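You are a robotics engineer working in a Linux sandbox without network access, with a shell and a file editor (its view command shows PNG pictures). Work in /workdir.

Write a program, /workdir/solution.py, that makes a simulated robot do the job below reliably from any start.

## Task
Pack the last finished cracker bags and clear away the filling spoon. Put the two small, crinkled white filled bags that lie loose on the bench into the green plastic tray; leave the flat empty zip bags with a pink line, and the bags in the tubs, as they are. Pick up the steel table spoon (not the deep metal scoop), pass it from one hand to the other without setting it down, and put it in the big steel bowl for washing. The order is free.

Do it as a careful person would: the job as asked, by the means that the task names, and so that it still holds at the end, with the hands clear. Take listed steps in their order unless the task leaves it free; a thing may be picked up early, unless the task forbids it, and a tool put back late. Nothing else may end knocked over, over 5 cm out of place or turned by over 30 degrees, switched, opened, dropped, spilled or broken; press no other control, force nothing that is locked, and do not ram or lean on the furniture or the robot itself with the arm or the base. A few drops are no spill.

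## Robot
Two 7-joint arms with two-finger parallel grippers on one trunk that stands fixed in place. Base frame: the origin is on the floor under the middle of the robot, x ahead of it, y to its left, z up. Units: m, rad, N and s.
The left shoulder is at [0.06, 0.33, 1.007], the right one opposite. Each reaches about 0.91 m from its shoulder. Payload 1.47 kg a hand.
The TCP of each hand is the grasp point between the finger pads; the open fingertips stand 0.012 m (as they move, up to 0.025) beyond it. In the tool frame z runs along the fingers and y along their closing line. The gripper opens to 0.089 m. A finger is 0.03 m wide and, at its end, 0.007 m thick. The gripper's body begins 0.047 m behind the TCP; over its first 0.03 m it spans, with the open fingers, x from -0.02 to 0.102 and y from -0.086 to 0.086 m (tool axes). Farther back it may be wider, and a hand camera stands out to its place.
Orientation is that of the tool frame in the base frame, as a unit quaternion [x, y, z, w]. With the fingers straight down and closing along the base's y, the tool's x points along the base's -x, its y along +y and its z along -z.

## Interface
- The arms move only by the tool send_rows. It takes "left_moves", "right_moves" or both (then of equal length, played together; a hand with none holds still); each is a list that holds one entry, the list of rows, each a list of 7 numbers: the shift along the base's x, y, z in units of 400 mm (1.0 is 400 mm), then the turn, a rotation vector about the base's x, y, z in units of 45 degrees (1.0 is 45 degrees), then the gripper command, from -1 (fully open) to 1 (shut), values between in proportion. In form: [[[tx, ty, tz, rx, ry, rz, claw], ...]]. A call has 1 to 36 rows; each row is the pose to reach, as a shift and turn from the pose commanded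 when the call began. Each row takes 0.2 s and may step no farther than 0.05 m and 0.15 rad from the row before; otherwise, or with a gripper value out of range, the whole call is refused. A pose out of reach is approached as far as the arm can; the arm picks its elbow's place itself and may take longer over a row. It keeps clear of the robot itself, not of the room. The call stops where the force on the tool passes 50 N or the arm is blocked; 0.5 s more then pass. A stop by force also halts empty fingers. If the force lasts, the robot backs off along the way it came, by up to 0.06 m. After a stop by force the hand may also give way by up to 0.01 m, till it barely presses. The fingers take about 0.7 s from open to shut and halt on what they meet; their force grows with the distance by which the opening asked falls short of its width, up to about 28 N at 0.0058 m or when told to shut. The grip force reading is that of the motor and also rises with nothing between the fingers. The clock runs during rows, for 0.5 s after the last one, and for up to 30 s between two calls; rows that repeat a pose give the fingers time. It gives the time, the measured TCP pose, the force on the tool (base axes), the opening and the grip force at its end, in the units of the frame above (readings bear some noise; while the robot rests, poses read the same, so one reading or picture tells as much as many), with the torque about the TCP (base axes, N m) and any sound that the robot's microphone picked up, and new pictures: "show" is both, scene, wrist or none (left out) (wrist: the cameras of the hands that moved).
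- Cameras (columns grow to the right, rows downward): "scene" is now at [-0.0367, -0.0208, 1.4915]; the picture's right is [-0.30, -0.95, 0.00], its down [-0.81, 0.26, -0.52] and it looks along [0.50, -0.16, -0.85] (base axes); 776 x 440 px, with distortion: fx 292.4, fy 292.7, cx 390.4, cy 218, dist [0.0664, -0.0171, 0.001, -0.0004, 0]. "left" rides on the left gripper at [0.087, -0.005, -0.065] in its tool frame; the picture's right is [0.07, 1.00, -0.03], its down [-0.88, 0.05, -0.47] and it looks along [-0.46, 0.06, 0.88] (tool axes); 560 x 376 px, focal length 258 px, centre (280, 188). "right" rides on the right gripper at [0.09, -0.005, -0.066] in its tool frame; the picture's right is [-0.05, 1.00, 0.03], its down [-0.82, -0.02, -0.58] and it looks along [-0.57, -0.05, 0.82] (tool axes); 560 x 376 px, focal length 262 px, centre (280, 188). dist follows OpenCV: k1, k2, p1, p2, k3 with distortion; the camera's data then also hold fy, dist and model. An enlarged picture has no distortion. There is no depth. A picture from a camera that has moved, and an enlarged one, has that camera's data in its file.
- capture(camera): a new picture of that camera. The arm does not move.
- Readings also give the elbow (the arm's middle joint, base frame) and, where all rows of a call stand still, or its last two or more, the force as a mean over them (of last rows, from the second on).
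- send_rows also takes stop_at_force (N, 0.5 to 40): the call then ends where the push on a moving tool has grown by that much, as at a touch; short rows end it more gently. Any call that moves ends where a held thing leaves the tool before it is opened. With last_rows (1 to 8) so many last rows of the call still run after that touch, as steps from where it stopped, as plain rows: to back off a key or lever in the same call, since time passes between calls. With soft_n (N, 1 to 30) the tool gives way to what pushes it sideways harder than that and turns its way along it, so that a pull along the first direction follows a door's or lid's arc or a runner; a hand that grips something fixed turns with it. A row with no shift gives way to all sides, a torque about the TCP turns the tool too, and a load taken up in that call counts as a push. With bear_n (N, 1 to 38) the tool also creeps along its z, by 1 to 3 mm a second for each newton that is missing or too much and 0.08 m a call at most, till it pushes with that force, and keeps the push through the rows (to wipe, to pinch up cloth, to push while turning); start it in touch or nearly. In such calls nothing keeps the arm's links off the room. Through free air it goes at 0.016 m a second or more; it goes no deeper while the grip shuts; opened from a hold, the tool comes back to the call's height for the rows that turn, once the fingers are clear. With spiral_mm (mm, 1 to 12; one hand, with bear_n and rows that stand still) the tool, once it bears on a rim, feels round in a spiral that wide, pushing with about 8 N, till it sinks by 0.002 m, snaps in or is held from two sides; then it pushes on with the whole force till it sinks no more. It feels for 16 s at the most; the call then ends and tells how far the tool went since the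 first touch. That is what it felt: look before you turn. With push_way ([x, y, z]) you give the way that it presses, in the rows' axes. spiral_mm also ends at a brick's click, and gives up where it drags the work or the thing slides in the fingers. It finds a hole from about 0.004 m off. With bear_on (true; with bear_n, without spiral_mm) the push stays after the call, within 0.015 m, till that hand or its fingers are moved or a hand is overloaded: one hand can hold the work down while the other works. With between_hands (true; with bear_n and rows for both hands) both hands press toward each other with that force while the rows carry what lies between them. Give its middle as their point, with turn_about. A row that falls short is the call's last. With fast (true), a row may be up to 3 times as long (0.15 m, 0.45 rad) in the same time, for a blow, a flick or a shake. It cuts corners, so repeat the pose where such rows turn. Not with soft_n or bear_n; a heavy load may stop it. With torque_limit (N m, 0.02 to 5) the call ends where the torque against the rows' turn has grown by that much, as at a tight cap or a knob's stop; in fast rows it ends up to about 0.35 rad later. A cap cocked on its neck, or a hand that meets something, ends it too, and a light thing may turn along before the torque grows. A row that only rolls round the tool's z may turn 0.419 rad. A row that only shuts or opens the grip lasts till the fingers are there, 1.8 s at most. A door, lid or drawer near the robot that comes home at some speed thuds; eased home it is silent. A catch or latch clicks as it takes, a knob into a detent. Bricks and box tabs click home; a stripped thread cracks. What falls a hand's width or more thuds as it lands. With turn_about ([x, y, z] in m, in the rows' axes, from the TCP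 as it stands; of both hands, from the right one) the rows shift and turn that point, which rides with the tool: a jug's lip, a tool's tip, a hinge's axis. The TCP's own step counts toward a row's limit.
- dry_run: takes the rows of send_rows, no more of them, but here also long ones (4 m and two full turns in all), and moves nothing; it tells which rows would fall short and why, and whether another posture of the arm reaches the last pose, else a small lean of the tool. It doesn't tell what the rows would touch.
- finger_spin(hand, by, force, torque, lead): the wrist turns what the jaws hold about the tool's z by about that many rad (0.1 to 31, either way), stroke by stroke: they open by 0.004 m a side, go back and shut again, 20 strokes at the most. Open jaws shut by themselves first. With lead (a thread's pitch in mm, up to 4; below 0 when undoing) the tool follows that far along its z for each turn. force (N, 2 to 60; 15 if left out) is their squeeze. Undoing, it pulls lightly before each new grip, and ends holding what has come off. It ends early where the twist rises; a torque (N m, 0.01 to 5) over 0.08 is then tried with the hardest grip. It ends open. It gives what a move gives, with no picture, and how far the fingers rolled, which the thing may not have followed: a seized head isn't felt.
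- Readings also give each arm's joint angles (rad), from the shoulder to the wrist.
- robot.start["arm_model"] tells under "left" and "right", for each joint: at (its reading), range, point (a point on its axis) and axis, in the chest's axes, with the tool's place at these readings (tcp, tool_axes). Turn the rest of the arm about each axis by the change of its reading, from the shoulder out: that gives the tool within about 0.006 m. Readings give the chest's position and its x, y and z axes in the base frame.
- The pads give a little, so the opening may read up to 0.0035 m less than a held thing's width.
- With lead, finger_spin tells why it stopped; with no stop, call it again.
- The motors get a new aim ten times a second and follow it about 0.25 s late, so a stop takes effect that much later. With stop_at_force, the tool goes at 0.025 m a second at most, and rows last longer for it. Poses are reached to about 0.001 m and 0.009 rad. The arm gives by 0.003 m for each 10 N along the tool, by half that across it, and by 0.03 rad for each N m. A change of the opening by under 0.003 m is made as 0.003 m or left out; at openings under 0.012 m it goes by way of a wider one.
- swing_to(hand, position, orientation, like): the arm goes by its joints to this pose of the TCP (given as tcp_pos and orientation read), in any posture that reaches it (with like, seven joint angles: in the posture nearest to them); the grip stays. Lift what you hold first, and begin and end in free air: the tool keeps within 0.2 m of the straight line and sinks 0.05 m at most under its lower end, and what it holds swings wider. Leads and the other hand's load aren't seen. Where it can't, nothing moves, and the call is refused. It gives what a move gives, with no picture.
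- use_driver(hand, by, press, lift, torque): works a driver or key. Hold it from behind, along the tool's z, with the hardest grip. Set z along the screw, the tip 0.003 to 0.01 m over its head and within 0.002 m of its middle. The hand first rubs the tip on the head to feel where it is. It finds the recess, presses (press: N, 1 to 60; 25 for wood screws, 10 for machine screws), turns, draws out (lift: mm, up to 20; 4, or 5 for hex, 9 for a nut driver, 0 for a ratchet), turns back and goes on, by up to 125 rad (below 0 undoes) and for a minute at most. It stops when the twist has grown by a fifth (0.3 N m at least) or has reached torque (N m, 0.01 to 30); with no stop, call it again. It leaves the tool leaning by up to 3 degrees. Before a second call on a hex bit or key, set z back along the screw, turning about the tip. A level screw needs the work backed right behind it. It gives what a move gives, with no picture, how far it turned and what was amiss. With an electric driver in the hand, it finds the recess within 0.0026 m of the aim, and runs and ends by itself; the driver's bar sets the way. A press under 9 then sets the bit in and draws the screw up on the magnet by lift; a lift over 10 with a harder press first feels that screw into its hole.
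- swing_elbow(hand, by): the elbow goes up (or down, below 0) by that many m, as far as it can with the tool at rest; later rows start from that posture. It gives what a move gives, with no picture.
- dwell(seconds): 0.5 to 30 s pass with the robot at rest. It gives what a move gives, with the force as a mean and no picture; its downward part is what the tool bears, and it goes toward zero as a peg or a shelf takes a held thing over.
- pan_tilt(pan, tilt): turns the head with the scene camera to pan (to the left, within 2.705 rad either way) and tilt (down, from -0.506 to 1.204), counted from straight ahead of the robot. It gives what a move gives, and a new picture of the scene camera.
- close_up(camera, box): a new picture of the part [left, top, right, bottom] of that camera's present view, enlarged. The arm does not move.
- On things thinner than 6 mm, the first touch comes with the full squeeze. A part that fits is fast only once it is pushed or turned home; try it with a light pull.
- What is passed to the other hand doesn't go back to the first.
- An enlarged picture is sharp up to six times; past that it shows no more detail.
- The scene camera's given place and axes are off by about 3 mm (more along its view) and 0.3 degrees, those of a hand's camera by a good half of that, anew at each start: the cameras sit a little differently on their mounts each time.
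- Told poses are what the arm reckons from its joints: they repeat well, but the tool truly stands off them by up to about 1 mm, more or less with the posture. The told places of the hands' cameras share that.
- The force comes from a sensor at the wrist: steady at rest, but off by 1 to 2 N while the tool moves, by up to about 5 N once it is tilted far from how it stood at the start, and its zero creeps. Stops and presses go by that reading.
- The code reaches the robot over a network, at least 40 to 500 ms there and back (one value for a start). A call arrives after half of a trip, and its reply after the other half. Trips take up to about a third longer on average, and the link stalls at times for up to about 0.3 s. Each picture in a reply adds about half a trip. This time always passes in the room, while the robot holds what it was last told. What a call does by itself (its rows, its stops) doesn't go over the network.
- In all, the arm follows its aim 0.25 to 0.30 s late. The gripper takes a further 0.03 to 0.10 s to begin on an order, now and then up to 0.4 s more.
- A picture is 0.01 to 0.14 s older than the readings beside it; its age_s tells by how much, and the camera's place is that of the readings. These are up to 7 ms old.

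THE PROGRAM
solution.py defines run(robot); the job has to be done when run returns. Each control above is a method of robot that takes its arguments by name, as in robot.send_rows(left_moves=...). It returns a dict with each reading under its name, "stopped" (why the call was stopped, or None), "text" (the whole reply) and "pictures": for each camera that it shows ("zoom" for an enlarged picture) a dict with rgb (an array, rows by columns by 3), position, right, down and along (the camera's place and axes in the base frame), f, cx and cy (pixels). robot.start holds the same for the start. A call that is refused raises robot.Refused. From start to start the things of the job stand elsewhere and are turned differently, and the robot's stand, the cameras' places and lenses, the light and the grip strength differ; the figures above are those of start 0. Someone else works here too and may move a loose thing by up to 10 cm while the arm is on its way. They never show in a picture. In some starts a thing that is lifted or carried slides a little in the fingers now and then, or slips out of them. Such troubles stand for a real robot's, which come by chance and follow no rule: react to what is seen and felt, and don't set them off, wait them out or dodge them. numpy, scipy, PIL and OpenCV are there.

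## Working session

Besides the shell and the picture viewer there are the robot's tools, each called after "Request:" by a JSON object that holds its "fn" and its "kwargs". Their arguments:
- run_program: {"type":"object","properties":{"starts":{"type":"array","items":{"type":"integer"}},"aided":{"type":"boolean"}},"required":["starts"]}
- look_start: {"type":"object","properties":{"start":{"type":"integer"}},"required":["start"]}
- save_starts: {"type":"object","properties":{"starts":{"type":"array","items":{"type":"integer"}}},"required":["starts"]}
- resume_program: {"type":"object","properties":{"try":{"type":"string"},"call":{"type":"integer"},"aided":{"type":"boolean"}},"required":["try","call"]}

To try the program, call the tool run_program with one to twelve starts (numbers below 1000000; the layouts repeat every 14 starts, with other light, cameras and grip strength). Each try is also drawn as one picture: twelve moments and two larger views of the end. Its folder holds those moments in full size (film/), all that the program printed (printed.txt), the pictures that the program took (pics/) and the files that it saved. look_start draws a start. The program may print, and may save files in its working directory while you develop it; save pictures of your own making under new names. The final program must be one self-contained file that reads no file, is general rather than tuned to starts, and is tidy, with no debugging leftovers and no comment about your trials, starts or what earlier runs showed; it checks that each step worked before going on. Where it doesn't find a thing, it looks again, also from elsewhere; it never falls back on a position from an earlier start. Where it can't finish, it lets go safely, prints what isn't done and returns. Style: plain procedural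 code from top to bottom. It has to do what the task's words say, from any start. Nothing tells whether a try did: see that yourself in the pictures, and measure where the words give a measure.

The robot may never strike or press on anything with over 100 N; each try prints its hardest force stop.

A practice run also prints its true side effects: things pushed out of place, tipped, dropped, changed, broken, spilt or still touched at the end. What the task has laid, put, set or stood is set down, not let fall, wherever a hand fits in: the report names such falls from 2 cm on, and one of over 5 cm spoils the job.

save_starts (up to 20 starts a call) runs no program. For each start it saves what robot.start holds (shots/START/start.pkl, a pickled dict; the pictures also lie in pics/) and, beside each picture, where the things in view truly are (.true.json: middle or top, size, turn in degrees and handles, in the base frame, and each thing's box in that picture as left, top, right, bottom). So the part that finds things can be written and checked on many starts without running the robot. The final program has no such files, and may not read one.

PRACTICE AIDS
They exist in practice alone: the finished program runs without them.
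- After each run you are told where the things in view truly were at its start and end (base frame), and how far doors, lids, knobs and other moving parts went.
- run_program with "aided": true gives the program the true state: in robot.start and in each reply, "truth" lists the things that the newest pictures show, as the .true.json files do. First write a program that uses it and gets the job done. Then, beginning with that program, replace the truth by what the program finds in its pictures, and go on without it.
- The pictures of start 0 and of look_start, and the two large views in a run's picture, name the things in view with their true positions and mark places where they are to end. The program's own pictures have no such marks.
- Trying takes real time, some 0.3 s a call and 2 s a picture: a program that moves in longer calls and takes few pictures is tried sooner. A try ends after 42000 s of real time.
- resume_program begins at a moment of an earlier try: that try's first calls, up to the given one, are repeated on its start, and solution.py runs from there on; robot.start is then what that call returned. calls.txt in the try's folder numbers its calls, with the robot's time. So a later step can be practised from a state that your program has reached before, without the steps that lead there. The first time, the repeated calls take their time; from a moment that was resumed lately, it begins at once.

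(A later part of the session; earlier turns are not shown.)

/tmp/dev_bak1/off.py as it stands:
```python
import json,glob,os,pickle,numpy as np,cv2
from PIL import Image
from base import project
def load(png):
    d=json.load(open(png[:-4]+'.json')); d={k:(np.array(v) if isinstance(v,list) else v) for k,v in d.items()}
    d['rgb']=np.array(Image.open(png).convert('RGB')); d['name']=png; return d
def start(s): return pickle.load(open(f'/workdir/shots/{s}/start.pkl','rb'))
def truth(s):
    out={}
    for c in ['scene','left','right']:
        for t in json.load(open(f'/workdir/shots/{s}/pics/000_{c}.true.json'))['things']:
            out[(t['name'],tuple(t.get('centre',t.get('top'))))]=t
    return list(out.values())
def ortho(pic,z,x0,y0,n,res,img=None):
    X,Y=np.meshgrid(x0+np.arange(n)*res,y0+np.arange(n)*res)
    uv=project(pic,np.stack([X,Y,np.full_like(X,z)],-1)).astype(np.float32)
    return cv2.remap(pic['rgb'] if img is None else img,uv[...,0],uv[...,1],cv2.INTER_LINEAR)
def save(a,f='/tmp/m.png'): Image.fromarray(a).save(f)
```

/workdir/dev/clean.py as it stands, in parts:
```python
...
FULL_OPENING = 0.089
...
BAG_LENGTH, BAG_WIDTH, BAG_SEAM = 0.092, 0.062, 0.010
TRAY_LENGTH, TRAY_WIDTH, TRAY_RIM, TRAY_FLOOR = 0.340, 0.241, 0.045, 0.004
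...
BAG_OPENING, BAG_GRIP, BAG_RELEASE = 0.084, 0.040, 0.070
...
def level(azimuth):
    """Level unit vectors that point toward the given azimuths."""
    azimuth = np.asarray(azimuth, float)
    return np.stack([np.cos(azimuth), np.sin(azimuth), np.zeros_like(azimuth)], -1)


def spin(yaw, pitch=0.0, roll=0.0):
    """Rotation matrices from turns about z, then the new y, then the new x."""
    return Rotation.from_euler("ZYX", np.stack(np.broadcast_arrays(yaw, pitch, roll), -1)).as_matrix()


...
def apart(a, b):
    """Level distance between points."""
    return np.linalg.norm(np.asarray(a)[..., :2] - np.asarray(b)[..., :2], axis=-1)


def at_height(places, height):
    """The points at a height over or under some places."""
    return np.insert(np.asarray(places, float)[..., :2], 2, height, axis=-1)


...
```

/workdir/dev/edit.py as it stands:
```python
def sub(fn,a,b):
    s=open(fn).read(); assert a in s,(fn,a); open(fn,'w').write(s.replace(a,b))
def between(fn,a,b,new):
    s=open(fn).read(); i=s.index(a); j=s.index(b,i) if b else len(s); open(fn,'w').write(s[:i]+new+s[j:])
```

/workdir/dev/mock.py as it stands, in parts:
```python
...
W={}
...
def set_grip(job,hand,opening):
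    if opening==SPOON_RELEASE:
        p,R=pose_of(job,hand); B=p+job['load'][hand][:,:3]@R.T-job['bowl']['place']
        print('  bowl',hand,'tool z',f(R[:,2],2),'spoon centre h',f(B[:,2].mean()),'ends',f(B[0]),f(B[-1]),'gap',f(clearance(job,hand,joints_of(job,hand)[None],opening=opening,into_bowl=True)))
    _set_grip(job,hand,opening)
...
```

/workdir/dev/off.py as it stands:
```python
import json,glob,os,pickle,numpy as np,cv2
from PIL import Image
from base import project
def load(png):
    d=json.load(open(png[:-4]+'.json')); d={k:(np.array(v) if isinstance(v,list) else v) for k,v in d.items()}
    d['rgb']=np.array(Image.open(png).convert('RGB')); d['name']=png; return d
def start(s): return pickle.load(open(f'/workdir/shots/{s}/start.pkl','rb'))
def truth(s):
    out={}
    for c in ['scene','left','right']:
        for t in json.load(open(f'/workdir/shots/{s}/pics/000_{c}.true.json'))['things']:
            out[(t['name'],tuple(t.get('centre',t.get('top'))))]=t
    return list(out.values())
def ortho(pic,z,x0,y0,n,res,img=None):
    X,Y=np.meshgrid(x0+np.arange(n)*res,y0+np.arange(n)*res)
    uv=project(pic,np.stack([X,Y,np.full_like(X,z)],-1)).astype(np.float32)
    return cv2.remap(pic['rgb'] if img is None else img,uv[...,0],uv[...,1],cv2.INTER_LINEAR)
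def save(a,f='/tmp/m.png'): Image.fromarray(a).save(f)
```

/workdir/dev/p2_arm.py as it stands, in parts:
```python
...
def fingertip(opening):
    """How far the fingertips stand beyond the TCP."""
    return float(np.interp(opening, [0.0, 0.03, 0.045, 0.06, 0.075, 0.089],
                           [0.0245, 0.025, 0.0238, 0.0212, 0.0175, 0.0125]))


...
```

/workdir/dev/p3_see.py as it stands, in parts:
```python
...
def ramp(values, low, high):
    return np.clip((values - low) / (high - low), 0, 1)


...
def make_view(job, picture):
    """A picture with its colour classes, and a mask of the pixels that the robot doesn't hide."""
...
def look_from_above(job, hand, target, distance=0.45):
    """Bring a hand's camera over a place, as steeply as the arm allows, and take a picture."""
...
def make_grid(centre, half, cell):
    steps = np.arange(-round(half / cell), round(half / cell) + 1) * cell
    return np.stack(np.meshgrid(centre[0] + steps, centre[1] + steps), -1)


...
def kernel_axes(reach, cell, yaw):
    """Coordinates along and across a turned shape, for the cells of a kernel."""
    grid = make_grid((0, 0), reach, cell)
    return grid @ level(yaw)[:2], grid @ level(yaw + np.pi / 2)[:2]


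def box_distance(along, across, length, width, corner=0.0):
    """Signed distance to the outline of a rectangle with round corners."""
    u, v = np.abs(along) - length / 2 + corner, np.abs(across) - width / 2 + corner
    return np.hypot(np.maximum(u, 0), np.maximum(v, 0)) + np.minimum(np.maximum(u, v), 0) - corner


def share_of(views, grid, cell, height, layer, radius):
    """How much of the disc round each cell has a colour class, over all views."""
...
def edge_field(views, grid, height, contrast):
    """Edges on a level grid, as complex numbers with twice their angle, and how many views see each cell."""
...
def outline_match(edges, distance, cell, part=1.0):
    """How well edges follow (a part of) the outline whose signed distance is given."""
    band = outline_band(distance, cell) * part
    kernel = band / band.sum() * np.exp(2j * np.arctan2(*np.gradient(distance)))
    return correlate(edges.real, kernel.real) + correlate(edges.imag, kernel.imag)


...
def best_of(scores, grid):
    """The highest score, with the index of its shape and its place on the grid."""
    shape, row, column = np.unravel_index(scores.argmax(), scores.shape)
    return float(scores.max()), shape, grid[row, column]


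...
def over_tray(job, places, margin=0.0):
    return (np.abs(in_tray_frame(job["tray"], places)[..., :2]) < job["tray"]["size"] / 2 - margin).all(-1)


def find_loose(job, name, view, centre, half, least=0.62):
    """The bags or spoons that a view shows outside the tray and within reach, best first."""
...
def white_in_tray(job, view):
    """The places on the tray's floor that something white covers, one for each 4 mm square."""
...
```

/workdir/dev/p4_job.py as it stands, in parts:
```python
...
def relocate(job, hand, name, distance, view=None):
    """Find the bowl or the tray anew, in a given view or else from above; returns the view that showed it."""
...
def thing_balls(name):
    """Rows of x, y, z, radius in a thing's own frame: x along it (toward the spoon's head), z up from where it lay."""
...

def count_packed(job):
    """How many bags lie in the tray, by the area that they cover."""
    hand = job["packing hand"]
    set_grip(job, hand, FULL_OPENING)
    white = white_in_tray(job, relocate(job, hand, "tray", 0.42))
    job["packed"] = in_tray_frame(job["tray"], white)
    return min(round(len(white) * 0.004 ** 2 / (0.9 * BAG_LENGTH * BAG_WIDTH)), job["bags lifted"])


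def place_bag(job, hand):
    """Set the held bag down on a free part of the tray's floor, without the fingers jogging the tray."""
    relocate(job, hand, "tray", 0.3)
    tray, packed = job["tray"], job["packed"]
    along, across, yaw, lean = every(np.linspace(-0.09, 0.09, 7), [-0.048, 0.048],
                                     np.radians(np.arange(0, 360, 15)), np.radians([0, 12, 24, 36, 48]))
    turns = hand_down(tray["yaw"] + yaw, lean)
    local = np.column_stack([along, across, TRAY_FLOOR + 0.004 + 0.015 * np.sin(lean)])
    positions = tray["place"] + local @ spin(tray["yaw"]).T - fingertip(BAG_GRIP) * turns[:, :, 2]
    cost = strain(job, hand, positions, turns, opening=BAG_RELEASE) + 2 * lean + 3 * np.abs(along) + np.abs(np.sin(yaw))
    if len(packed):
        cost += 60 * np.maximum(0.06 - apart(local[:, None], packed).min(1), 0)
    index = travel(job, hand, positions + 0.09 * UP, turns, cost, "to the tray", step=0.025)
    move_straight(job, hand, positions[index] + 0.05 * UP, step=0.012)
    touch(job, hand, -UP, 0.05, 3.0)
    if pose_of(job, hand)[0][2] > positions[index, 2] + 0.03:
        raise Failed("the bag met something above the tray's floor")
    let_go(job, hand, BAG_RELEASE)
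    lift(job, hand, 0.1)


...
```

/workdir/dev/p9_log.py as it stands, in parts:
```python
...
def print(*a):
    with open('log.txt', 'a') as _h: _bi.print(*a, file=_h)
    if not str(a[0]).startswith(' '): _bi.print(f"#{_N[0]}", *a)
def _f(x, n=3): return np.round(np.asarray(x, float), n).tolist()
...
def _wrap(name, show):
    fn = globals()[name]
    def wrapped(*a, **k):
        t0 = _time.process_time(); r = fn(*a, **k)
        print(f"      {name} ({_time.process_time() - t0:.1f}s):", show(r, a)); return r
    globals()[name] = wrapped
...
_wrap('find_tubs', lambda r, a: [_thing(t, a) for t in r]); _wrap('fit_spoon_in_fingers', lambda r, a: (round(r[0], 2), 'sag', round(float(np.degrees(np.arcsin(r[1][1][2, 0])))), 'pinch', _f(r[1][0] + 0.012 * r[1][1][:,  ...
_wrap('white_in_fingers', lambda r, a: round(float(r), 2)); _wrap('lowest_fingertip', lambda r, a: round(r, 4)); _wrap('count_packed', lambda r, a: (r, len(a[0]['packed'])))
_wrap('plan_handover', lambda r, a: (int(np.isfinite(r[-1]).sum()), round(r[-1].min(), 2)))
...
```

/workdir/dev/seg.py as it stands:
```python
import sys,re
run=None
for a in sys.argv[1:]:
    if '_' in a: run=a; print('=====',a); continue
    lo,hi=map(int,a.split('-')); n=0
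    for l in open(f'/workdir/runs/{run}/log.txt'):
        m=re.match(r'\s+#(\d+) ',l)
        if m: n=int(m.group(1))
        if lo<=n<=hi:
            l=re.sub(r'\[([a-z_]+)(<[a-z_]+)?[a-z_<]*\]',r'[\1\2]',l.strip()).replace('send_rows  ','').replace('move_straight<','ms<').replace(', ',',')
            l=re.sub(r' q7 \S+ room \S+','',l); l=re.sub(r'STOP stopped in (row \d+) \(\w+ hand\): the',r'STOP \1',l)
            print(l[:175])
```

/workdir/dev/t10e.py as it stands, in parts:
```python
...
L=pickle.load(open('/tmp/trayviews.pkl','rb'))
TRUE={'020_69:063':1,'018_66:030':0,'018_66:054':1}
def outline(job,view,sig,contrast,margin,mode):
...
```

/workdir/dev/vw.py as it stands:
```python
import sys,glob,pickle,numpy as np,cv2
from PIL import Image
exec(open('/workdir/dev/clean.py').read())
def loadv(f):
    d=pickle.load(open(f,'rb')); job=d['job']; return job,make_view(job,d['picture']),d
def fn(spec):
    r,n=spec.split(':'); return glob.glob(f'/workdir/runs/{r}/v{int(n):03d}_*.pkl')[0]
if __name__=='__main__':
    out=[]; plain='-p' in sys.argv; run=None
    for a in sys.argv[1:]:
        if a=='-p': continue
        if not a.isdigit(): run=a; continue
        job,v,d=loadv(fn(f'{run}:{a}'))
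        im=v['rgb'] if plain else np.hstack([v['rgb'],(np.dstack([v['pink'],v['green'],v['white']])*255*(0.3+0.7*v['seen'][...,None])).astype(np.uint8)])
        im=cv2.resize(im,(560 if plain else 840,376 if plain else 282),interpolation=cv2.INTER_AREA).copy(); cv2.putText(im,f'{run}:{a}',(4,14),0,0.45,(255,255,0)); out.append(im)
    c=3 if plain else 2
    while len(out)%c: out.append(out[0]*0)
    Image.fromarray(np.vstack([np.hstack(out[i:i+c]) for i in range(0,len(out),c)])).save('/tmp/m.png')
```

```bash
cd /workdir/dev; export OMP_NUM_THREADS=1 OPENBLAS_NUM_THREADS=1; cp p3_see.py bak/p3_see_021.py; cp p4_job.py bak/p4_job_021.py; cat mock.py | head -120; cat > t11.py <<'E'
from vw import *
L=pickle.load(open('/tmp/trayviews.pkl','rb'))
job,v,d=loadv(fn('020_start69:53')); print([(h['place'].round(3),round(h['score'],2)) for h in find_loose(job,'bag',v,[0.69,0.03],0.22,0.3)])
out=[]
for f,n,job,pic in L[::4]:
    v=make_view(job,pic); c=job['tray']['place'].copy(); job['tray']={**job['tray'],'place':c+[3,0,0]}; job['bench']+=0.004
    for a in job['arms'].values(): a['shoulder']=c
    out.append((n,[round(h['score'],2) for h in find_loose(job,'bag',v,c,0.22,0.3) if apart(h['place'],c)<0.13]))
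print(out)
E
python t11.py
```

```text
import sys,time,traceback
from off import start,truth
exec(open('clean.py').read())
def f(x,n=3): return np.round(np.asarray(x,float),n).tolist()
class Mock:
    def __init__(s,st):
        s.start=st; s.now={k:v for k,v in st.items() if k!='pictures'}; s.arms={h:read_arm(st,h) for h in HANDS}; s.rows=0; s.mingap=9; s.job=None
    def reply(s,**k): return {**s.now,'stopped':None,'pictures':{c:{} for c in ('left','right','scene')},**k}
    def capture(s,camera): return s.reply()
    def pan_tilt(s,pan,tilt): return s.reply()
    class Refused(Exception): pass
    def swing_to(s,hand,position,orientation,like):
        way=np.linspace(s.now[hand+'_joint angles'],like,12); P,R,_,_=forward(s.arms[hand],way)
        if V: print('        swing',f(way[-1]-way[0],1),'stray',f(P[6]-position),f(angle_between(R[6],R[0])))
        s.now[hand+'_joint angles']=np.array(like); return s.reply()
    def dwell(s,seconds): return s.reply()
    def send_rows(s,stop_at_force=None,**k):
        stopped=None
        for h in HANDS:
            if h+'_moves' not in k: continue
            rows=np.array(k[h+'_moves'][0]); assert 1<=len(rows)<=36; s.rows+=len(rows)
            p0=np.array(s.now[h+'_tcp_pos']); R0=Rotation.from_quat(s.now[h+'_orientation']).as_matrix(); q=np.array([s.now[h+'_joint angles']])
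            pp,RR=p0,R0; w=(1-rows[-1,6])/2*0.089
            for r in rows:
                p=p0+0.4*r[:3]; R=Rotation.from_rotvec(r[3:6]*np.pi/4).as_matrix()@R0
                assert np.linalg.norm(p-pp)<=0.05 and angle_between(R,RR)<=0.15,(np.linalg.norm(p-pp),angle_between(R,RR))
                if stop_at_force and p[2]+fingertip(w)*R[2,2]-0.013*abs(R[2,0])<W['bench']: stopped='force'; break
                q,ok=solve(s.arms[h],q,p[None],R[None],6)
                if np.linalg.norm(forward(s.arms[h],q)[0][0]-p)>0.004 or joint_room(s.arms[h],q)[0]<0: print('   !! unreachable',h,f(p),f(q[0],2))
                pp,RR=p,R
                g=clearance(s.job,h,q,into_bowl=True)[0]
                if g<s.mingap: s.mingap=g; s.where=[fr.name for fr in traceback.extract_stack()[-8:-2]]
            s.now[h+'_tcp_pos']=pp; s.now[h+'_orientation']=Rotation.from_matrix(RR).as_quat(); s.now[h+'_joint angles']=q[0]
            s.now[h+'_width']=max(w,0.01); s.now[h+'_grasp_force']=1.0
        return s.reply(stopped=stopped)
W={}
def make_view(job,p): return {'a':1}
def find_bowl(job,*a): return {'place':W['bowl'].copy(),'held by':None}
def find_tray(job,*a): return {'place':W['tray'].copy(),'size':np.array([0.345,0.244]),'yaw':W['trayyaw']}
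def find_tubs(job,*a): return [dict(t,place=t['place'].copy()) for t in W['tubs']]
def find_loose(job,name,*a,**k): return W['bags'][:1] if name=='bag' else [W['spoon']]
def new_edges_in_bowl(*a): return 1
_pbt=plan_bowl_trip
def plan_bowl_trip(job,hand):
    r=_pbt(job,hand); print('  trip to',f(r[1]),'tcp',f(r[0][0][[0,120,400,680,-1]]),'turn',round(np.degrees(angle_between(r[0][1][0],r[0][1][-1]))),'q',f(r[0][2],2)); return r
_touch=touch
def touch(job,hand,way,distance,force):
    if force==2.5: _touch(job,hand,way,distance-0.05-float(os.environ.get("EARLY",0)),force); return True
    return _touch(job,hand,way,distance,force)
def white_in_fingers(*a): return 1.0
import os
def look_at_neck_grip(job,hand,grip):
    if not os.environ.get('SAG'): return grip
    tool=hand_down(0,np.radians(float(os.environ['SAG']))); return np.array([NECK - 0.015, 0, 0.013]) - tool @ [-0.015, 0, 0.012],tool
def white_in_tray(job,view): return W['white']
_place_bag=place_bag
def place_bag(job,hand):
    _place_bag(job,hand); W['bags'].pop(0); p,R=pose_of(job,hand); c=p+0.02*R[:,2]; c[2]=W['bench']
    a,b=every(np.arange(-0.044,0.045,0.004),np.arange(-0.028,0.029,0.004)); yaw=np.arctan2(R[1,0],R[0,0])
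    W['white']=np.vstack([W['white'],c+a[:,None]*level(yaw)+b[:,None]*level(yaw+np.pi/2)])
    print('  bag',hand,'tray local',f(in_tray_frame(job['tray'],c)[:2]),'yaw',round(np.degrees(yaw-job['tray']['yaw'])),'lean',round(np.degrees(np.arccos(min(1,-R[2,2])))))
_hand_over=hand_over
_ph=plan_handover
def plan_handover(job,giver):
    t=time.time(); r=_ph(job,giver); i=r[-1].argmin(); print('  handover',giver,'n',np.isfinite(r[-1]).sum(),'cost',round(r[-1][i],2),'at',f(r[0][0][i]),'h',round(r[0][0][i][2]-job['bench'],3),'lean',round(np.degrees(r[2][i])),'giver z',f(r[0][1][i][:,2],2),'taker z',f(r[1][1][i][:,2],2),f'{time.time()-t:.1f}s'); return r
_set_grip=set_grip
def set_grip(job,hand,opening):
    if opening==SPOON_RELEASE:
        p,R=pose_of(job,hand); B=p+job['load'][hand][:,:3]@R.T-job['bowl']['place']
        print('  bowl',hand,'tool z',f(R[:,2],2),'spoon centre h',f(B[:,2].mean()),'ends',f(B[0]),f(B[-1]),'gap',f(clearance(job,hand,joints_of(job,hand)[None],opening=opening,into_bowl=True)))
    _set_grip(job,hand,opening)
_travel=travel
def travel(job,hand,positions,turns,cost,purpose,**k):
    try: i=_travel(job,hand,positions,turns,cost,purpose,**k)
    except Failed:
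        i=np.argmin(cost); q,ok=posture(job['arms'][hand],positions[i][None],turns[i][None]); print('   FAIL',purpose,np.isfinite(cost).sum(),f(positions[i]),ok,f(q,2),f(clearance(job,hand,q)),'now',f(joints_of(job,hand),2),f(clearance(job,hand,joints_of(job,hand)[None]))); raise
    if V: print('     ',hand,purpose,f(positions[i]),'z',f(turns[i][:,2],1),'q',f(joints_of(job,hand),1),'rank',int((np.asarray(cost)<cost[i]).sum()),'gap',f(clearance(job,hand,joints_of(job,hand)[None])))
    return i
V='-v' in sys.argv
if V: sys.argv.remove('-v')
_nj=new_job
def new_job(robot): robot.job=_nj(robot); return robot.job
if '-l' in sys.argv:
    sys.argv.remove('-l'); _mv=make_view; exec(open('p9_log.py').read()); make_view=_mv
for s in map(int,sys.argv[1:]):
    st=start(s); T=truth(s); T=T+[t for t in truth(s%14) if t['name']=='spoon']
    tray=[t for t in T if t['name']=='green tray'][0]; b=tray['top'][2]-0.004
    bowl=([t['top'] for t in T if t['name']=='mixing bowl']+[{10:[0.441,0.982,0],13:[0.795,0.297,0]}.get(s%14)])[0]
    yaw=np.radians((tray['yaw']+90)%180-90); tr=np.array(tray['top'][:2]+[b]); F=spin(yaw)
    W.update(bench=b,bowl=np.array(bowl[:2]+[b]),tray=tr,trayyaw=yaw,white=np.zeros((0,3)),
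      tubs=[{'place':tr+F@[-0.235,0.305,0],'radius':0.135,'rim':0.245},{'place':tr+F@[0.11,0.315,0],'radius':0.147,'rim':0.265}],
      bags=[{'place':np.array(t['centre'][:2]+[b]),'yaw':np.radians(t['yaw']+90),'score':1} for t in T if t['name']=='fresh cracker bag'],
      spoon=[{'place':np.array(t['centre'][:2]+[b]),'yaw':np.radians(t['yaw']),'score':1} for t in T if t['name']=='spoon'][0])
    m=Mock(st); t0=time.time(); print('start',s)
    try: run(m)
    except Exception: traceback.print_exc()
    print('  rows',m.rows,'min gap',round(m.mingap,3),m.where,f'{time.time()-t0:.1f}s')
[(array([ 0.831, -0.054,  0.714]), 0.45), (array([ 0.767, -0.131,  0.714]), 0.3)]
[(1, [0.88]), (1, [0.87]), (1, [0.77]), (1, [0.88]), (1, [0.88]), (1, [0.86]), (1, [0.86]), (1, [0.47]), (1, [0.87, 0.36, 0.34]), (1, [0.69]), (1, [0.87]), (1, [0.89]), (1, [0.83]), (1, [0.86]), (1, [0.86]), (1, [0.87]), (1, [0.9]), (1, [0.87]), (1, [0.9]), (1, [0.87]), (1, [0.82]), (1, [0.95]), (1, [0.7, 0.32, 0.3]), (3, [0.87, 0.53]), (2, [0.87, 0.74]), (2, [0.87, 0.76]), (2, [0.88, 0.88]), (2, [0.91, 0.86]), (2, [0.55, 0.34]), (2, [0.81, 0.76]), (2, [0.82, 0.6]), (2, [0.4])]
```

```bash
cd /workdir/dev; export OMP_NUM_THREADS=1 OPENBLAS_NUM_THREADS=1; cat > e21.py <<'E'
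from edit import *
between('p3_see.py','def white_in_tray','def new_edges_in_bowl','''def find_packed(job, view):
    """The bags that a view shows in the tray. Glare on its floor is as white, but has no four sharp sides."""
    grid, height = make_grid(job["tray"]["place"], 0.21, 0.003), job["bench"] + TRAY_FLOOR + BAG_SEAM
    floor, yaws = over_tray(job, at_height(grid, height), 0.022), np.radians(np.arange(0, 180, 6))
    edges = edge_field([view], grid, height, 0.015)[0] * floor
    scores = []
    for yaw in yaws:
        along, across = kernel_axes(0.06, 0.003, yaw)
        distance, ends = box_distance(along, across, BAG_LENGTH, BAG_WIDTH - 0.004), np.abs(along) > 0.042
        sides = (ends & (along > 0), ends & (along < 0), ~ends & (across > 0), ~ends & (across < 0))
        scores.append(np.maximum([outline_match(edges, distance, 0.003, side) for side in sides], 0).prod(0) ** 0.25)
    scores = np.array(scores) * floor * ramp(share_of([view], grid, 0.003, height, "white", 0.025), 0.3, 0.8)
    bags = []
    while scores.max() > 0.5:
        _, shape, place = best_of(scores, grid)
        bags.append({"place": at_height(place, job["bench"]), "yaw": yaws[shape]})
        scores *= apart(grid, place) > 0.055
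    return bags


''')
between('p4_job.py','def count_packed','def place_bag','''def count_packed(job):
    """How many bags lie in the tray; if they seem fewer than were lifted, it is seen from a second place too."""
    hand = job["packing hand"]
    set_grip(job, hand, FULL_OPENING)
    bags = find_packed(job, relocate(job, hand, "tray", 0.42))
    middle = job["tray"]["place"]
    if len(bags) < min(2, job["bags lifted"]):
        nearer = middle + 0.15 * at_height(job["arms"][hand]["shoulder"] - middle, 0.0)
        bags = max(bags, find_packed(job, look_from_above(job, hand, nearer, 0.32)), key=len)
    job["packed"] = [bag["place"] - middle + thing_balls("bag")[:, :3] @ spin(bag["yaw"]).T for bag in bags]
    return min(len(bags), job["bags lifted"])


''')
sub('p4_job.py','''    tray, packed = job["tray"], job["packed"]
''','''    tray = job["tray"]
''')
sub('p4_job.py','''    local = np.column_stack([along, across, TRAY_FLOOR + 0.004 + 0.015 * np.sin(lean)])
    positions = tray["place"] + local @ spin(tray["yaw"]).T - fingertip(BAG_GRIP) * turns[:, :, 2]
''','''    offsets = np.column_stack([along, across, TRAY_FLOOR + 0.004 + 0.015 * np.sin(lean)]) @ spin(tray["yaw"]).T
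    positions = tray["place"] + offsets - fingertip(BAG_GRIP) * turns[:, :, 2]
''')
sub('p4_job.py','''    if len(packed):
        cost += 60 * np.maximum(0.06 - apart(local[:, None], packed).min(1), 0)
''','''    for taken in job["packed"]:
        cost += 60 * np.maximum(0.075 - apart(offsets[:, None], taken).min(1), 0)
''')
sub('p9_log.py',"_wrap('count_packed', lambda r, a: (r, len(a[0]['packed'])))","_wrap('count_packed', lambda r, a: (r, len(a[0]['packed']))); _wrap('find_packed', lambda r, a: [_f(b['place'][:2]) for b in r])")
sub('mock.py',"def white_in_tray(job,view): return W['white']","def find_packed(job,view): return list(W['white'])")
sub('mock.py',"W['white']=np.vstack([W['white'],c+a[:,None]*level(yaw)+b[:,None]*level(yaw+np.pi/2)])","W['white'].append({'place':c,'yaw':yaw})")
sub('mock.py',"white=np.zeros((0,3))","white=[]")
E
python e21.py; ./build.sh; cat > t12.py <<'E'
from vw import *
import time
L=pickle.load(open('/tmp/trayviews.pkl','rb'))
TRUE={'020_69:063':1,'018_66:030':0,'018_66:054':1}; bad=0
for f,n,job,pic in L:
    name=f.split('/')[3].replace('start','')+':'+f.split('/')[4][1:4]; v=make_view(job,pic); t=time.time()
    k=len(find_packed(job,v))
    if k!=TRUE.get(name,min(n,2)): print('BAD',name,k,n); bad+=1
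print(len(L),'bad',bad,time.time()-t)
E
python t12.py; python mock.py 0 1 10 13 | grep -v handover
```

```text
1460 lines
127 bad 0 0.30402088165283203
start 0
  bag right tray local [-0.091, -0.048] yaw 0 lean 12
  bag right tray local [-0.062, 0.048] yaw 0 lean 24
  bowl left tool z [-0.03, -0.17, -0.98] spoon centre h 0.063 ends [0.017, 0.096, 0.089] [-0.011, -0.065, 0.033] gap [0.02]
  rows 609 min gap -0.022 ['clear_spoon', 'fetch_spoon', 'hand_over', 'let_go', 'set_grip', 'set_grip'] 7.3s
start 1
  bag right tray local [-0.091, -0.048] yaw 0 lean 12
  bag right tray local [-0.061, 0.047] yaw 30 lean 24
  bowl left tool z [0.09, -0.15, -0.98] spoon centre h 0.063 ends [-0.049, 0.084, 0.089] [0.033, -0.057, 0.033] gap [0.02]
  rows 703 min gap -0.022 ['clear_spoon', 'fetch_spoon', 'hand_over', 'let_go', 'set_grip', 'set_grip'] 7.5s
start 10
  bag left tray local [-0.0, -0.048] yaw 180 lean 0
  bag left tray local [0.0, 0.048] yaw 180 lean 0
  trip to [0.431, 0.264, 0.829] tcp [[0.273, 1.023, 0.925], [0.273, 1.023, 0.925], [0.178, 0.697, 0.925], [0.403, 0.372, 0.925], [0.403, 0.372, 0.925]] turn 105 q [-1.14, -0.44, 0.69, 2.51, 0.77, 1.23, -0.62]
  bowl right tool z [0.27, 0.1, -0.96] spoon centre h 0.057 ends [-0.095, -0.034, 0.073] [0.064, 0.023, 0.037] gap [0.01]
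  rows 934 min gap -0.022 ['clear_spoon', 'fetch_spoon', 'hand_over', 'let_go', 'set_grip', 'set_grip'] 8.5s
start 13
  bag right tray local [-0.062, -0.048] yaw 0 lean 24
  bag right tray local [-0.062, 0.047] yaw 30 lean 36
  bowl left tool z [0.13, -0.11, -0.98] spoon centre h 0.063 ends [-0.074, 0.062, 0.089] [0.05, -0.042, 0.033] gap [0.02]
  rows 685 min gap -0.022 ['clear_spoon', 'fetch_spoon', 'hand_over', 'let_go', 'set_grip', 'set_grip'] 6.8s
```

```bash
cd /workdir/dev; export OMP_NUM_THREADS=1 OPENBLAS_NUM_THREADS=1; python - <<'E'
from off import truth
for t in truth(0): print({k:v for k,v in t.items() if k!='box'})
E
grep -h "Trouble" ../runs/*/printed.txt | sed 's/^#[0-9]* //' | sort | uniq -c | sort -rn | head -20; cat x_wad2.py | head -40; python seg.py 018_start66 18-40 | grep -v "^#.*\(ms<\|touch\)"
```

```text
{'name': 'fresh cracker bag', 'centre': [0.439, -0.039, 0.733], 'size': [0.062, 0.092, 0.02], 'yaw': 15.0, 'tilt': 0, 'foot_top_z': [0.723, 0.743]}
{'name': 'green tray', 'top': [0.894, -0.175, 0.727], 'size': [0.317, 0.217], 'yaw': -1.0}
{'name': 'fresh cracker bag', 'centre': [0.545, -0.049, 0.733], 'size': [0.062, 0.092, 0.02], 'yaw': -91.0, 'tilt': 0, 'foot_top_z': [0.723, 0.743]}
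{'name': 'spoon', 'centre': [0.428, -0.177, 0.732], 'size': [0.189, 0.039, 0.018], 'yaw': -13.0, 'tilt': 0, 'foot_top_z': [0.723, 0.74], 'handles': [[0.402, -0.171, 0.731]]}
{'name': 'mixing bowl', 'top': [0.393, 0.162, 0.727], 'size': [0.089, 0.089], 'yaw': -13.0}
{'name': 'mixed cracker bag', 'centre': [0.589, 0.184, 0.911], 'size': [0.062, 0.092, 0.02], 'yaw': -111.0, 'tilt': 97, 'foot_top_z': [0.861, 0.962]}
{'name': 'mixed cracker bag', 'centre': [0.569, 0.117, 0.888], 'size': [0.062, 0.092, 0.02], 'yaw': -78.0, 'tilt': 102, 'foot_top_z': [0.839, 0.938]}
{'name': 'mixed cracker bag', 'centre': [0.626, 0.124, 0.911], 'size': [0.062, 0.092, 0.02], 'yaw': -92.0, 'tilt': 21, 'foot_top_z': [0.882, 0.94]}
{'name': 'mixed cracker bag', 'centre': [0.627, 0.092, 0.92], 'size': [0.062, 0.092, 0.02], 'yaw': 153.0, 'tilt': 45, 'foot_top_z': [0.88, 0.961]}
{'name': 'mixed cracker bag', 'centre': [0.632, 0.182, 0.917], 'size': [0.062, 0.092, 0.02], 'yaw': -172.0, 'tilt': 59, 'foot_top_z': [0.865, 0.969]}
{'name': 'steel mixing bowl', 'centre': [0.393, 0.162, 0.785], 'size': [0.26, 0.256, 0.125], 'yaw': -13.0, 'tilt': 0, 'foot_top_z': [0.723, 0.848]}
{'name': 'mixed cracker bag', 'centre': [0.581, 0.177, 0.854], 'size': [0.062, 0.092, 0.02], 'yaw': -124.0, 'tilt': 102, 'foot_top_z': [0.799, 0.909]}
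{'name': 'mixed cracker bag', 'centre': [0.598, 0.153, 0.863], 'size': [0.062, 0.092, 0.02], 'yaw': -80.0, 'tilt': 74, 'foot_top_z': [0.809, 0.917]}
{'name': 'mixed cracker bag', 'centre': [0.636, 0.129, 0.892], 'size': [0.062, 0.092, 0.02], 'yaw': 151.0, 'tilt': 13, 'foot_top_z': [0.873, 0.91]}
{'name': 'mixed cracker bag', 'centre': [0.613, 0.055, 0.876], 'size': [0.062, 0.092, 0.02], 'yaw': -41.0, 'tilt': 114, 'foot_top_z': [0.824, 0.927]}
{'name': 'mixed cracker bag', 'centre': [0.659, 0.226, 0.89], 'size': [0.062, 0.092, 0.02], 'yaw': -168.0, 'tilt': 96, 'foot_top_z': [0.833, 0.946]}
      3 Trouble: no loose spoon is to be seen.
      2 Trouble: the spoon is not where it seemed to be.
      2 Trouble: the left hand's move ended early (stopped in row 5 (left hand): the held thing left the tool; the commanded pose is now the measured one).
      2 Trouble: a finger came down on the bowl's rim.
      1 Trouble: the right hand's move ended early (stopped in row 6 (right hand): the held thing left the tool; the commanded pose is now the measured one).
      1 Trouble: the right hand doesn't have the spoon by its neck.
      1 Trouble: the left hand's move ended early (stopped in row 6 (left hand): the held thing left the tool; the commanded pose is now the measured one).
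      1 Trouble: the left hand's move ended early (stopped in row 17 (left hand): the arm was blocked (upper arm on the other arm); the commanded pose is now the measured one).
      1 Trouble: the left hand's move ended early (stopped in row 13 (left hand): the held thing left the tool; the commanded pose is now the measured one).
      1 Trouble: the left hand met something on its way to the handle.
      1 Trouble: the left hand doesn't have the spoon by its neck.

def run(robot):
    global command, park
    job = new_job(robot)
    survey(job)
    target = np.array([0.788, 0.395, 0.75])
    travel(job, "right", np.array([[0.72, -0.2, 1.05]]), hand_down(np.radians([84.]), np.radians([70.])), [0.0], "x")
    park = lambda *a: None
    v = look(job, "right"); c, r = project(v, target[None])[0]
    pics, inner = [], command
    def command(job, name, **k):
        reply = inner(job, name, **k)
        if name != "capture" and len(pics) < 24:
            p = cv2.resize(robot.close_up(camera="right", box=[int(c - 60), int(max(r - 45, 0)), int(c + 60), int(max(r - 45, 0) + 94)])["pictures"]["zoom"]["rgb"], (180, 140), interpolation=cv2.INTER_AREA)
            cv2.putText(p, f"#{_N[0]}", (2, 12), 0, 0.45, (255, 255, 0)); pics.append(p)
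        return reply
    pack_bag(job)
    pics += [pics[0] * 0] * (24 - len(pics))
    cv2.imwrite("wad.png", np.vstack([np.hstack(pics[i:i + 8]) for i in (0, 8, 16)])[..., ::-1])

_touch = touch
def touch(job, hand, way, distance, force):
    if distance == 0.05 and job["held"][hand]:
        for d in (0.02, 0.015, 0.007): _touch(job, hand, way, d, force)
        return True
    return _touch(job, hand, way, distance, force)
===== 018_start66
#18 t=73.5 [set_grip<pick_bag] L rows 2 p[0.3627,0.6961,0.7597] w0.0403 g0.4 F[-0.1,0.0,-0.1] gap 0.031
TRUTH fresh cracker bag [0.37,0.695,0.739] yaw None tilt None
TRUTH fresh cracker bag [0.349,0.702,0.738] yaw None tilt None
#20 t=75.7 capture left [look<still_held]
white_in_fingers (0.0s): 0.51
#21 t=80.7 [travel<look_from_above] L rows 16 p[0.5511,0.3433,0.9291] w0.04 g0.0 F[-0.1,-0.1,-0.1] gap 0.106
#22 t=80.7 capture left [look<look_from_above]
fit_rim (1.3s): (0.42,[0.586,0.375],0.775)
find_tray (1.7s): {'place': [0.586,0.375,0.73],'size': [0.347,0.246],'yaw': 2.443}
#23 t=86.8 [travel<place_bag] L rows 15 p[0.5543,0.3385,0.8518] w0.04 g0.0 F[-0.4,0.0,0.0] gap 0.053
#26 t=94.0 [set_grip<let_go] L rows 2 p[0.5545,0.3383,0.762] w0.07 g0.0 F[-0.3,-0.2,0.2] gap 0.003
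#28 t=98.1 [set_grip<count_packed] L rows 2 p[0.5543,0.3384,0.8621] w0.0888 g0.1 F[-0.2,-0.4,-0.2] gap 0.073
#29 t=101.4 [travel<look_from_above] L rows 12 p[0.5494,0.3465,1.0479] w0.0888 g0.0 F[-0.2,-0.3,-0.2] gap 0.189
#30 t=101.4 capture left [look<look_from_above]
fit_rim (1.3s): (0.48,[0.583,0.375],0.779)
find_tray (1.7s): {'place': [0.583,0.375,0.73],'size': [0.347,0.246],'yaw': 2.426}
count_packed (2.0s): (1,241)
#31 t=106.9 [travel<look_from_above] L rows 12 p[0.2342,0.604,1.0495] w0.0888 g0.2 F[-0.4,-1.0,0.2] gap 0.049
#32 t=106.9 capture left [look<look_from_above]
find_loose (0.5s): ('bag',[([0.229,0.65],3,0.93),([0.35,0.702],163,0.89)])
#33 t=109.2 [set_grip<pick_bag] L rows 2 p[0.2347,0.6037,1.0494] w0.084 g0.1 F[-0.3,-0.7,0.0] gap 0.049
#34 t=112.1 [travel<aim] L rows 10 p[0.2292,0.6501,0.8966] w0.084 g0.0 F[-0.3,-0.7,0.1] gap 0.122
#35 t=112.1 capture left [look<aim]
find_loose (0.4s): ('bag',[([0.226,0.65],3,0.96),([0.346,0.702],163,0.9)])
#36 t=114.4 [travel<aim] L rows 3 p[0.2259,0.65,0.816] w0.084 g0.0 F[-0.4,-0.5,-0.2] gap 0.098
#37 t=114.4 capture left [look<aim]
find_loose (0.4s): ('bag',[([0.226,0.65],3,0.97),([0.346,0.702],162,0.68)])
lowest_fingertip (0.0s): 0.7293
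```

View /workdir/start0/pics/000_scene.png

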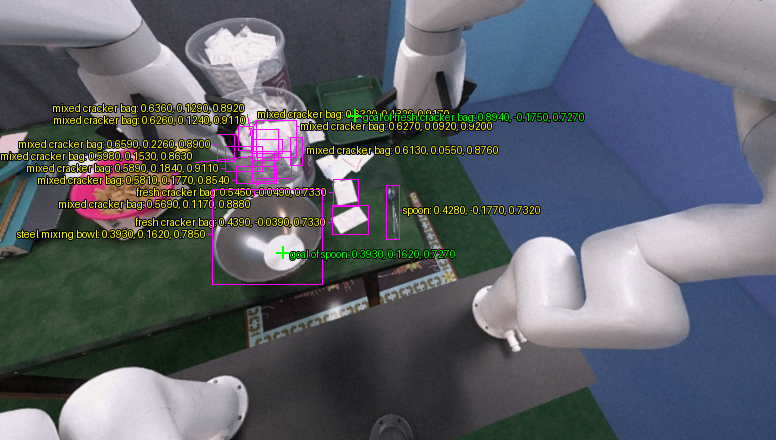

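```bash
cd /workdir/runs; ls -d 00[1-7]*; for d in 001* 002* 003*; do echo == $d; head -c 2500 $d/printed.txt; done
```

```text
003_start0
004_start0
005_start10
006_start0
007_start0
== 001*
== 002*
== 003_start0
<class 'list'> ['fresh cracker bag', 'green tray', 'fresh cracker bag', 'spoon', 'mixing bowl', 'mixed cracker bag', 'mixed cracker bag', 'mixed cracker bag', 'mixed cracker bag', 'mixed cracker bag', 'steel mixing bowl', 'mixed cracker bag', 'mixed cracker bag', 'mixed cracker bag', 'mixed cracker bag', 'mixed cracker bag']
{'position': array([-0.0367, -0.0208,  1.4915]), 'right': array([-0.3038, -0.9527,  0.    ]), 'down': array([-0.811 ,  0.2586, -0.5248]), 'along': array([ 0.5   , -0.1594, -0.8512]), 'f': 1299.2, 'cx': 538.0, 'cy': 296.3, 'age_s': 0.056, 'rgb': (443, 776, 3)}
4.44 times; it has an f, cx and cy of its own
right hand would fall short: row 1 (row 1: the arm is stretched; short by 0.158 m and 0.0 rad; no clear posture reaches the last pose from here)
{'stopped': None, 'text': 'every row is in reach', 'every row is in reach': '', 'truth': [{'name': 'fresh cracker bag', 'centre': [0.439, -0.039, 0.733], 'size': [0.062, 0.092, 0.02], 'yaw': 15.0, 'tilt': 0, 'foot_top_z': [0.723, 0.743]}, {'name': 'green tray', 'top': [0.894, -0.175, 0.727], 'size': [0.317, 0.217], 'yaw': -1.0}, {'name': 'fresh cracker bag', 'centre': [0.545, -0.049, 0.733], 'size': [0.062, 0.092, 0.02], 'yaw': -91.0, 'tilt': 0, 'foot_top_z': [0.723, 0.743]}, {'name': 'spoon', 'centre': [0.428, -0.177, 0.732], 'size': [0.189, 0.039, 0.018], 'yaw': -13.0, 'tilt': 0, 'foot_top_z': [0.723, 0.74], 'handles': [[0.402, -0.171, 0.731]]}, {'name': 'mixing bowl', 'top': [0.393, 0.162, 0.727], 'size': [0.089, 0.089], 'yaw': -13.0}, {'name': 'mixed cracker bag', 'centre': [0.589, 0.184, 0.911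], 'size': [0.062, 0.092, 0.02], 'yaw': -111.0, 'tilt': 97, 'foot_top_z': [0.861, 0.962]}, {'name': 'mixed cracker bag', 'centre': [0.569, 0.117, 0.888], 'size': [0.062, 0.092, 0.02], 'yaw': -78.0, 'tilt': 102, 'foot_top_z': [0.839, 0.938]}, {'name': 'mixed cracker bag', 'centre': [0.626, 0.124, 0.911], 'size': [0.062, 0.092, 0.02], 'yaw': -92.0, 'tilt': 21, 'foot_top_z': [0.882, 0.94]}, {'name': 'mixed cracker bag', 'centre': [0.627, 0.092, 0.92], 'size': [0.062, 0.092, 0.02], 'yaw': 153.0, 'tilt': 45, 'foot_top_z': [0.88, 0.961]}, {'name': 'mixed cracker bag', 'centre': [0.632, 0.182, 0.917], 'size': [0.062, 0.092, 0.02], 'yaw': -172.0, 'tilt': 59, 'foot_top_z': [0.865, 0.969]}, {'name': 'steel mixing bowl', 'centre': [0.393, 0.162, 0.785], 'size': [0.26, 0.256, 0.125], 'yaw': -13.0, 'tilt': 0, 'foot_top_z': [0.723, 0.848]}, {'name': 'mixed cracker bag', 'centre': [0.581, 0.177, 0.854], 'size': [0.head: cannot open '001*/printed.txt' for reading: No such file or directory
head: cannot open '002*/printed.txt' for reading: No such file or directory
```

```bash
cd /workdir/runs; grep -l "left the tool" */log.txt; grep -h "left the tool" */log.txt | cut -c1-170; cd ../dev; python seg.py 010_start9 18-34 | cut -c1-150
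```

```text
010_start4/log.txt
015_start31/log.txt
015_start38/log.txt
015_start53/log.txt
018_start43/log.txt
018_start66/log.txt
  #71 t=207.4 send_rows  [travel<hand_over<clear_spoon] R rows 36 p[0.4142, -0.1056, 0.812] w0.0 g20.0 F[0.1, 0.0, 0.0] q7 -2.162 room 0.74 gap 0.090 STOP stopped in row 
Trying again: the right hand's move ended early (stopped in row 6 (right hand): the held thing left the tool; the commanded pose is now the measured one).
  #98 t=275.3 send_rows  [travel<lay_in_bowl<clear_spoon] L rows 19 p[0.3646, -0.0773, 0.8962] w0.0 g18.0 F[-1.0, 0.0, -0.4] q7 2.787 room 0.27 gap 0.123 STOP stopped in 
Trying again: the left hand's move ended early (stopped in row 4 (left hand): the held thing left the tool; the commanded pose is now the measured one).
  #70 t=189.5 send_rows  [move_straight<lift<pick_spoon<clear_spoon] R rows 6 p[0.3582, -0.2732, 0.805] w0.0 g20.8 F[-0.2, -0.3, 0.6] q7 0.021 room 0.33 gap 0.063 STOP st
Trouble: the right hand's move ended early (stopped in row 6 (right hand): the held thing left the tool; the commanded pose is now the measured one).
  #72 t=200.7 send_rows  [travel<hand_over<clear_spoon] L rows 24 p[0.2278, 0.7451, 0.8296] w0.0 g22.7 F[0.5, 0.1, 0.3] q7 -0.176 room 0.86 gap 0.096 STOP stopped in row 
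Trouble: the left hand's move ended early (stopped in row 6 (left hand): the held thing left the tool; the commanded pose is now the measured one).
  #83 t=224.9 send_rows  [move_straight<lift<pick_spoon<clear_spoon] L rows 6 p[0.2672, 0.599, 0.8026] w0.0 g20.3 F[0.4, -0.1, 0.1] q7 -0.061 room 0.45 gap 0.074 STOP sto
Trouble: the left hand's move ended early (stopped in row 5 (left hand): the held thing left the tool; the commanded pose is now the measured one).
  #87 t=236.5 send_rows  [travel<lay_in_bowl<clear_spoon] L rows 5 p[0.8033, 0.302, 0.9561] w0.0 g23.1 F[-0.1, -0.1, -0.1] q7 2.318 room 0.74 gap 0.073 STOP stopped in ro
Trouble: the left hand's move ended early (stopped in row 5 (left hand): the held thing left the tool; the commanded pose is now the measured one).
  #111 t=279.4 send_rows  [travel<hand_over<fetch_spoon<clear_spoon] L rows 20 p[0.2989, 0.5366, 0.8199] w0.0 g22.2 F[-0.7, -0.4, -0.2] q7 0.351 room 0.51 gap 0.092 STOP 
Trouble: the left hand's move ended early (stopped in row 13 (left hand): the held thing left the tool; the commanded pose is now the measured one).
===== 010_start9
#18 t=81.0 [touch<descend_and_grip] R rows 26 p[0.3942,-0.0593,0.7288] w0.084 g0.1 F[-0.4,-0.6,0.9] gap 0.023 STOP row 22 force on the tool changed by
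lowest_fingertip (0.0s): 0.7117
set_bench (0.0s): 0.7117
#19 t=82.5 [ms<descend_and_grip] R rows 3 p[0.3939,-0.0592,0.7421] w0.084 g0.0 F[0.3,-0.2,0.0] gap 0.041
#20 t=84.3 [set_grip<descend_and_grip] R rows 2 p[0.3937,-0.0596,0.7419] w0.0379 g1.2 F[0.1,-0.2,0.7] gap 0.031
TRUTH fresh cracker bag [0.38,-0.053,0.719] yaw None tilt None
#21 t=86.5 [ms<lift] R rows 7 p[0.3937,-0.0595,0.8211] w0.0379 g0.8 F[0.1,-0.1,-0.2] gap 0.049
TRUTH fresh cracker bag [0.381,-0.053,0.795] yaw None tilt None
#22 t=86.5 capture right [look<bag_in_view]
bag_in_view (0.1s): 0.58
Trying again: the bag did not come up with the fingers.
#23 t=86.5 capture right [look<bag_in_view]
bag_in_view (0.1s): 0.58
#24 t=88.9 [travel<put_back] R rows 2 p[0.3975,-0.0614,0.7897] w0.0379 g0.4 F[0.3,-0.1,0.0] gap 0.049
TRUTH fresh cracker bag [0.384,-0.055,0.763] yaw None tilt None
#25 t=93.1 [touch<put_back] R rows 17 p[0.3986,-0.0611,0.7406] w0.0379 g0.7 F[0.0,-0.3,1.8] gap 0.030
TRUTH fresh cracker bag [0.385,-0.055,0.718] yaw None tilt None
#26 t=94.5 [set_grip<release] R rows 2 p[0.3973,-0.0611,0.7403] w0.068 g0.2 F[-0.1,-0.1,0.1] gap 0.034
TRUTH fresh cracker bag [0.385,-0.055,0.719] yaw None tilt None
#27 t=97.2 [ms<lift] R rows 9 p[0.3977,-0.0608,0.8404] w0.068 g0.0 F[0.5,-0.3,-0.2] gap 0.047
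#28 t=99.7 [travel<look_from_above] R rows 8 p[0.3876,-0.0708,1.024] w0.068 g0.0 F[-0.1,-0.5,-0.3] gap 0.093
#29 t=99.7 capture right [look<look_from_above]
find_loose (0.4s): ('bag',[([0.53,-0.059],2,0.86),([0.388,-0.057],155,0.82)])
#30 t=102.1 [set_grip<pick_bag] R rows 2 p[0.3877,-0.0706,1.0243] w0.084 g0.0 F[0.3,-0.3,-0.1] gap 0.094
#31 t=104.9 [travel<aim] R rows 8 p[0.5245,-0.0591,0.8822] w0.084 g0.1 F[0.2,0.0,0.6] gap 0.011
#32 t=104.9 capture right [look<aim]
find_loose (0.3s): ('bag',[([0.53,-0.059],2,0.89),([0.39,-0.057],155,0.79)])
#33 t=107.9 [travel<aim] R rows 5 p[0.5234,-0.0587,0.8008] w0.084 g0.2 F[-0.7,0.1,0.3] gap 0.022
#34 t=107.9 capture right [look<aim]
find_loose (0.3s): ('bag',[([0.53,-0.059],2,0.88)])
```

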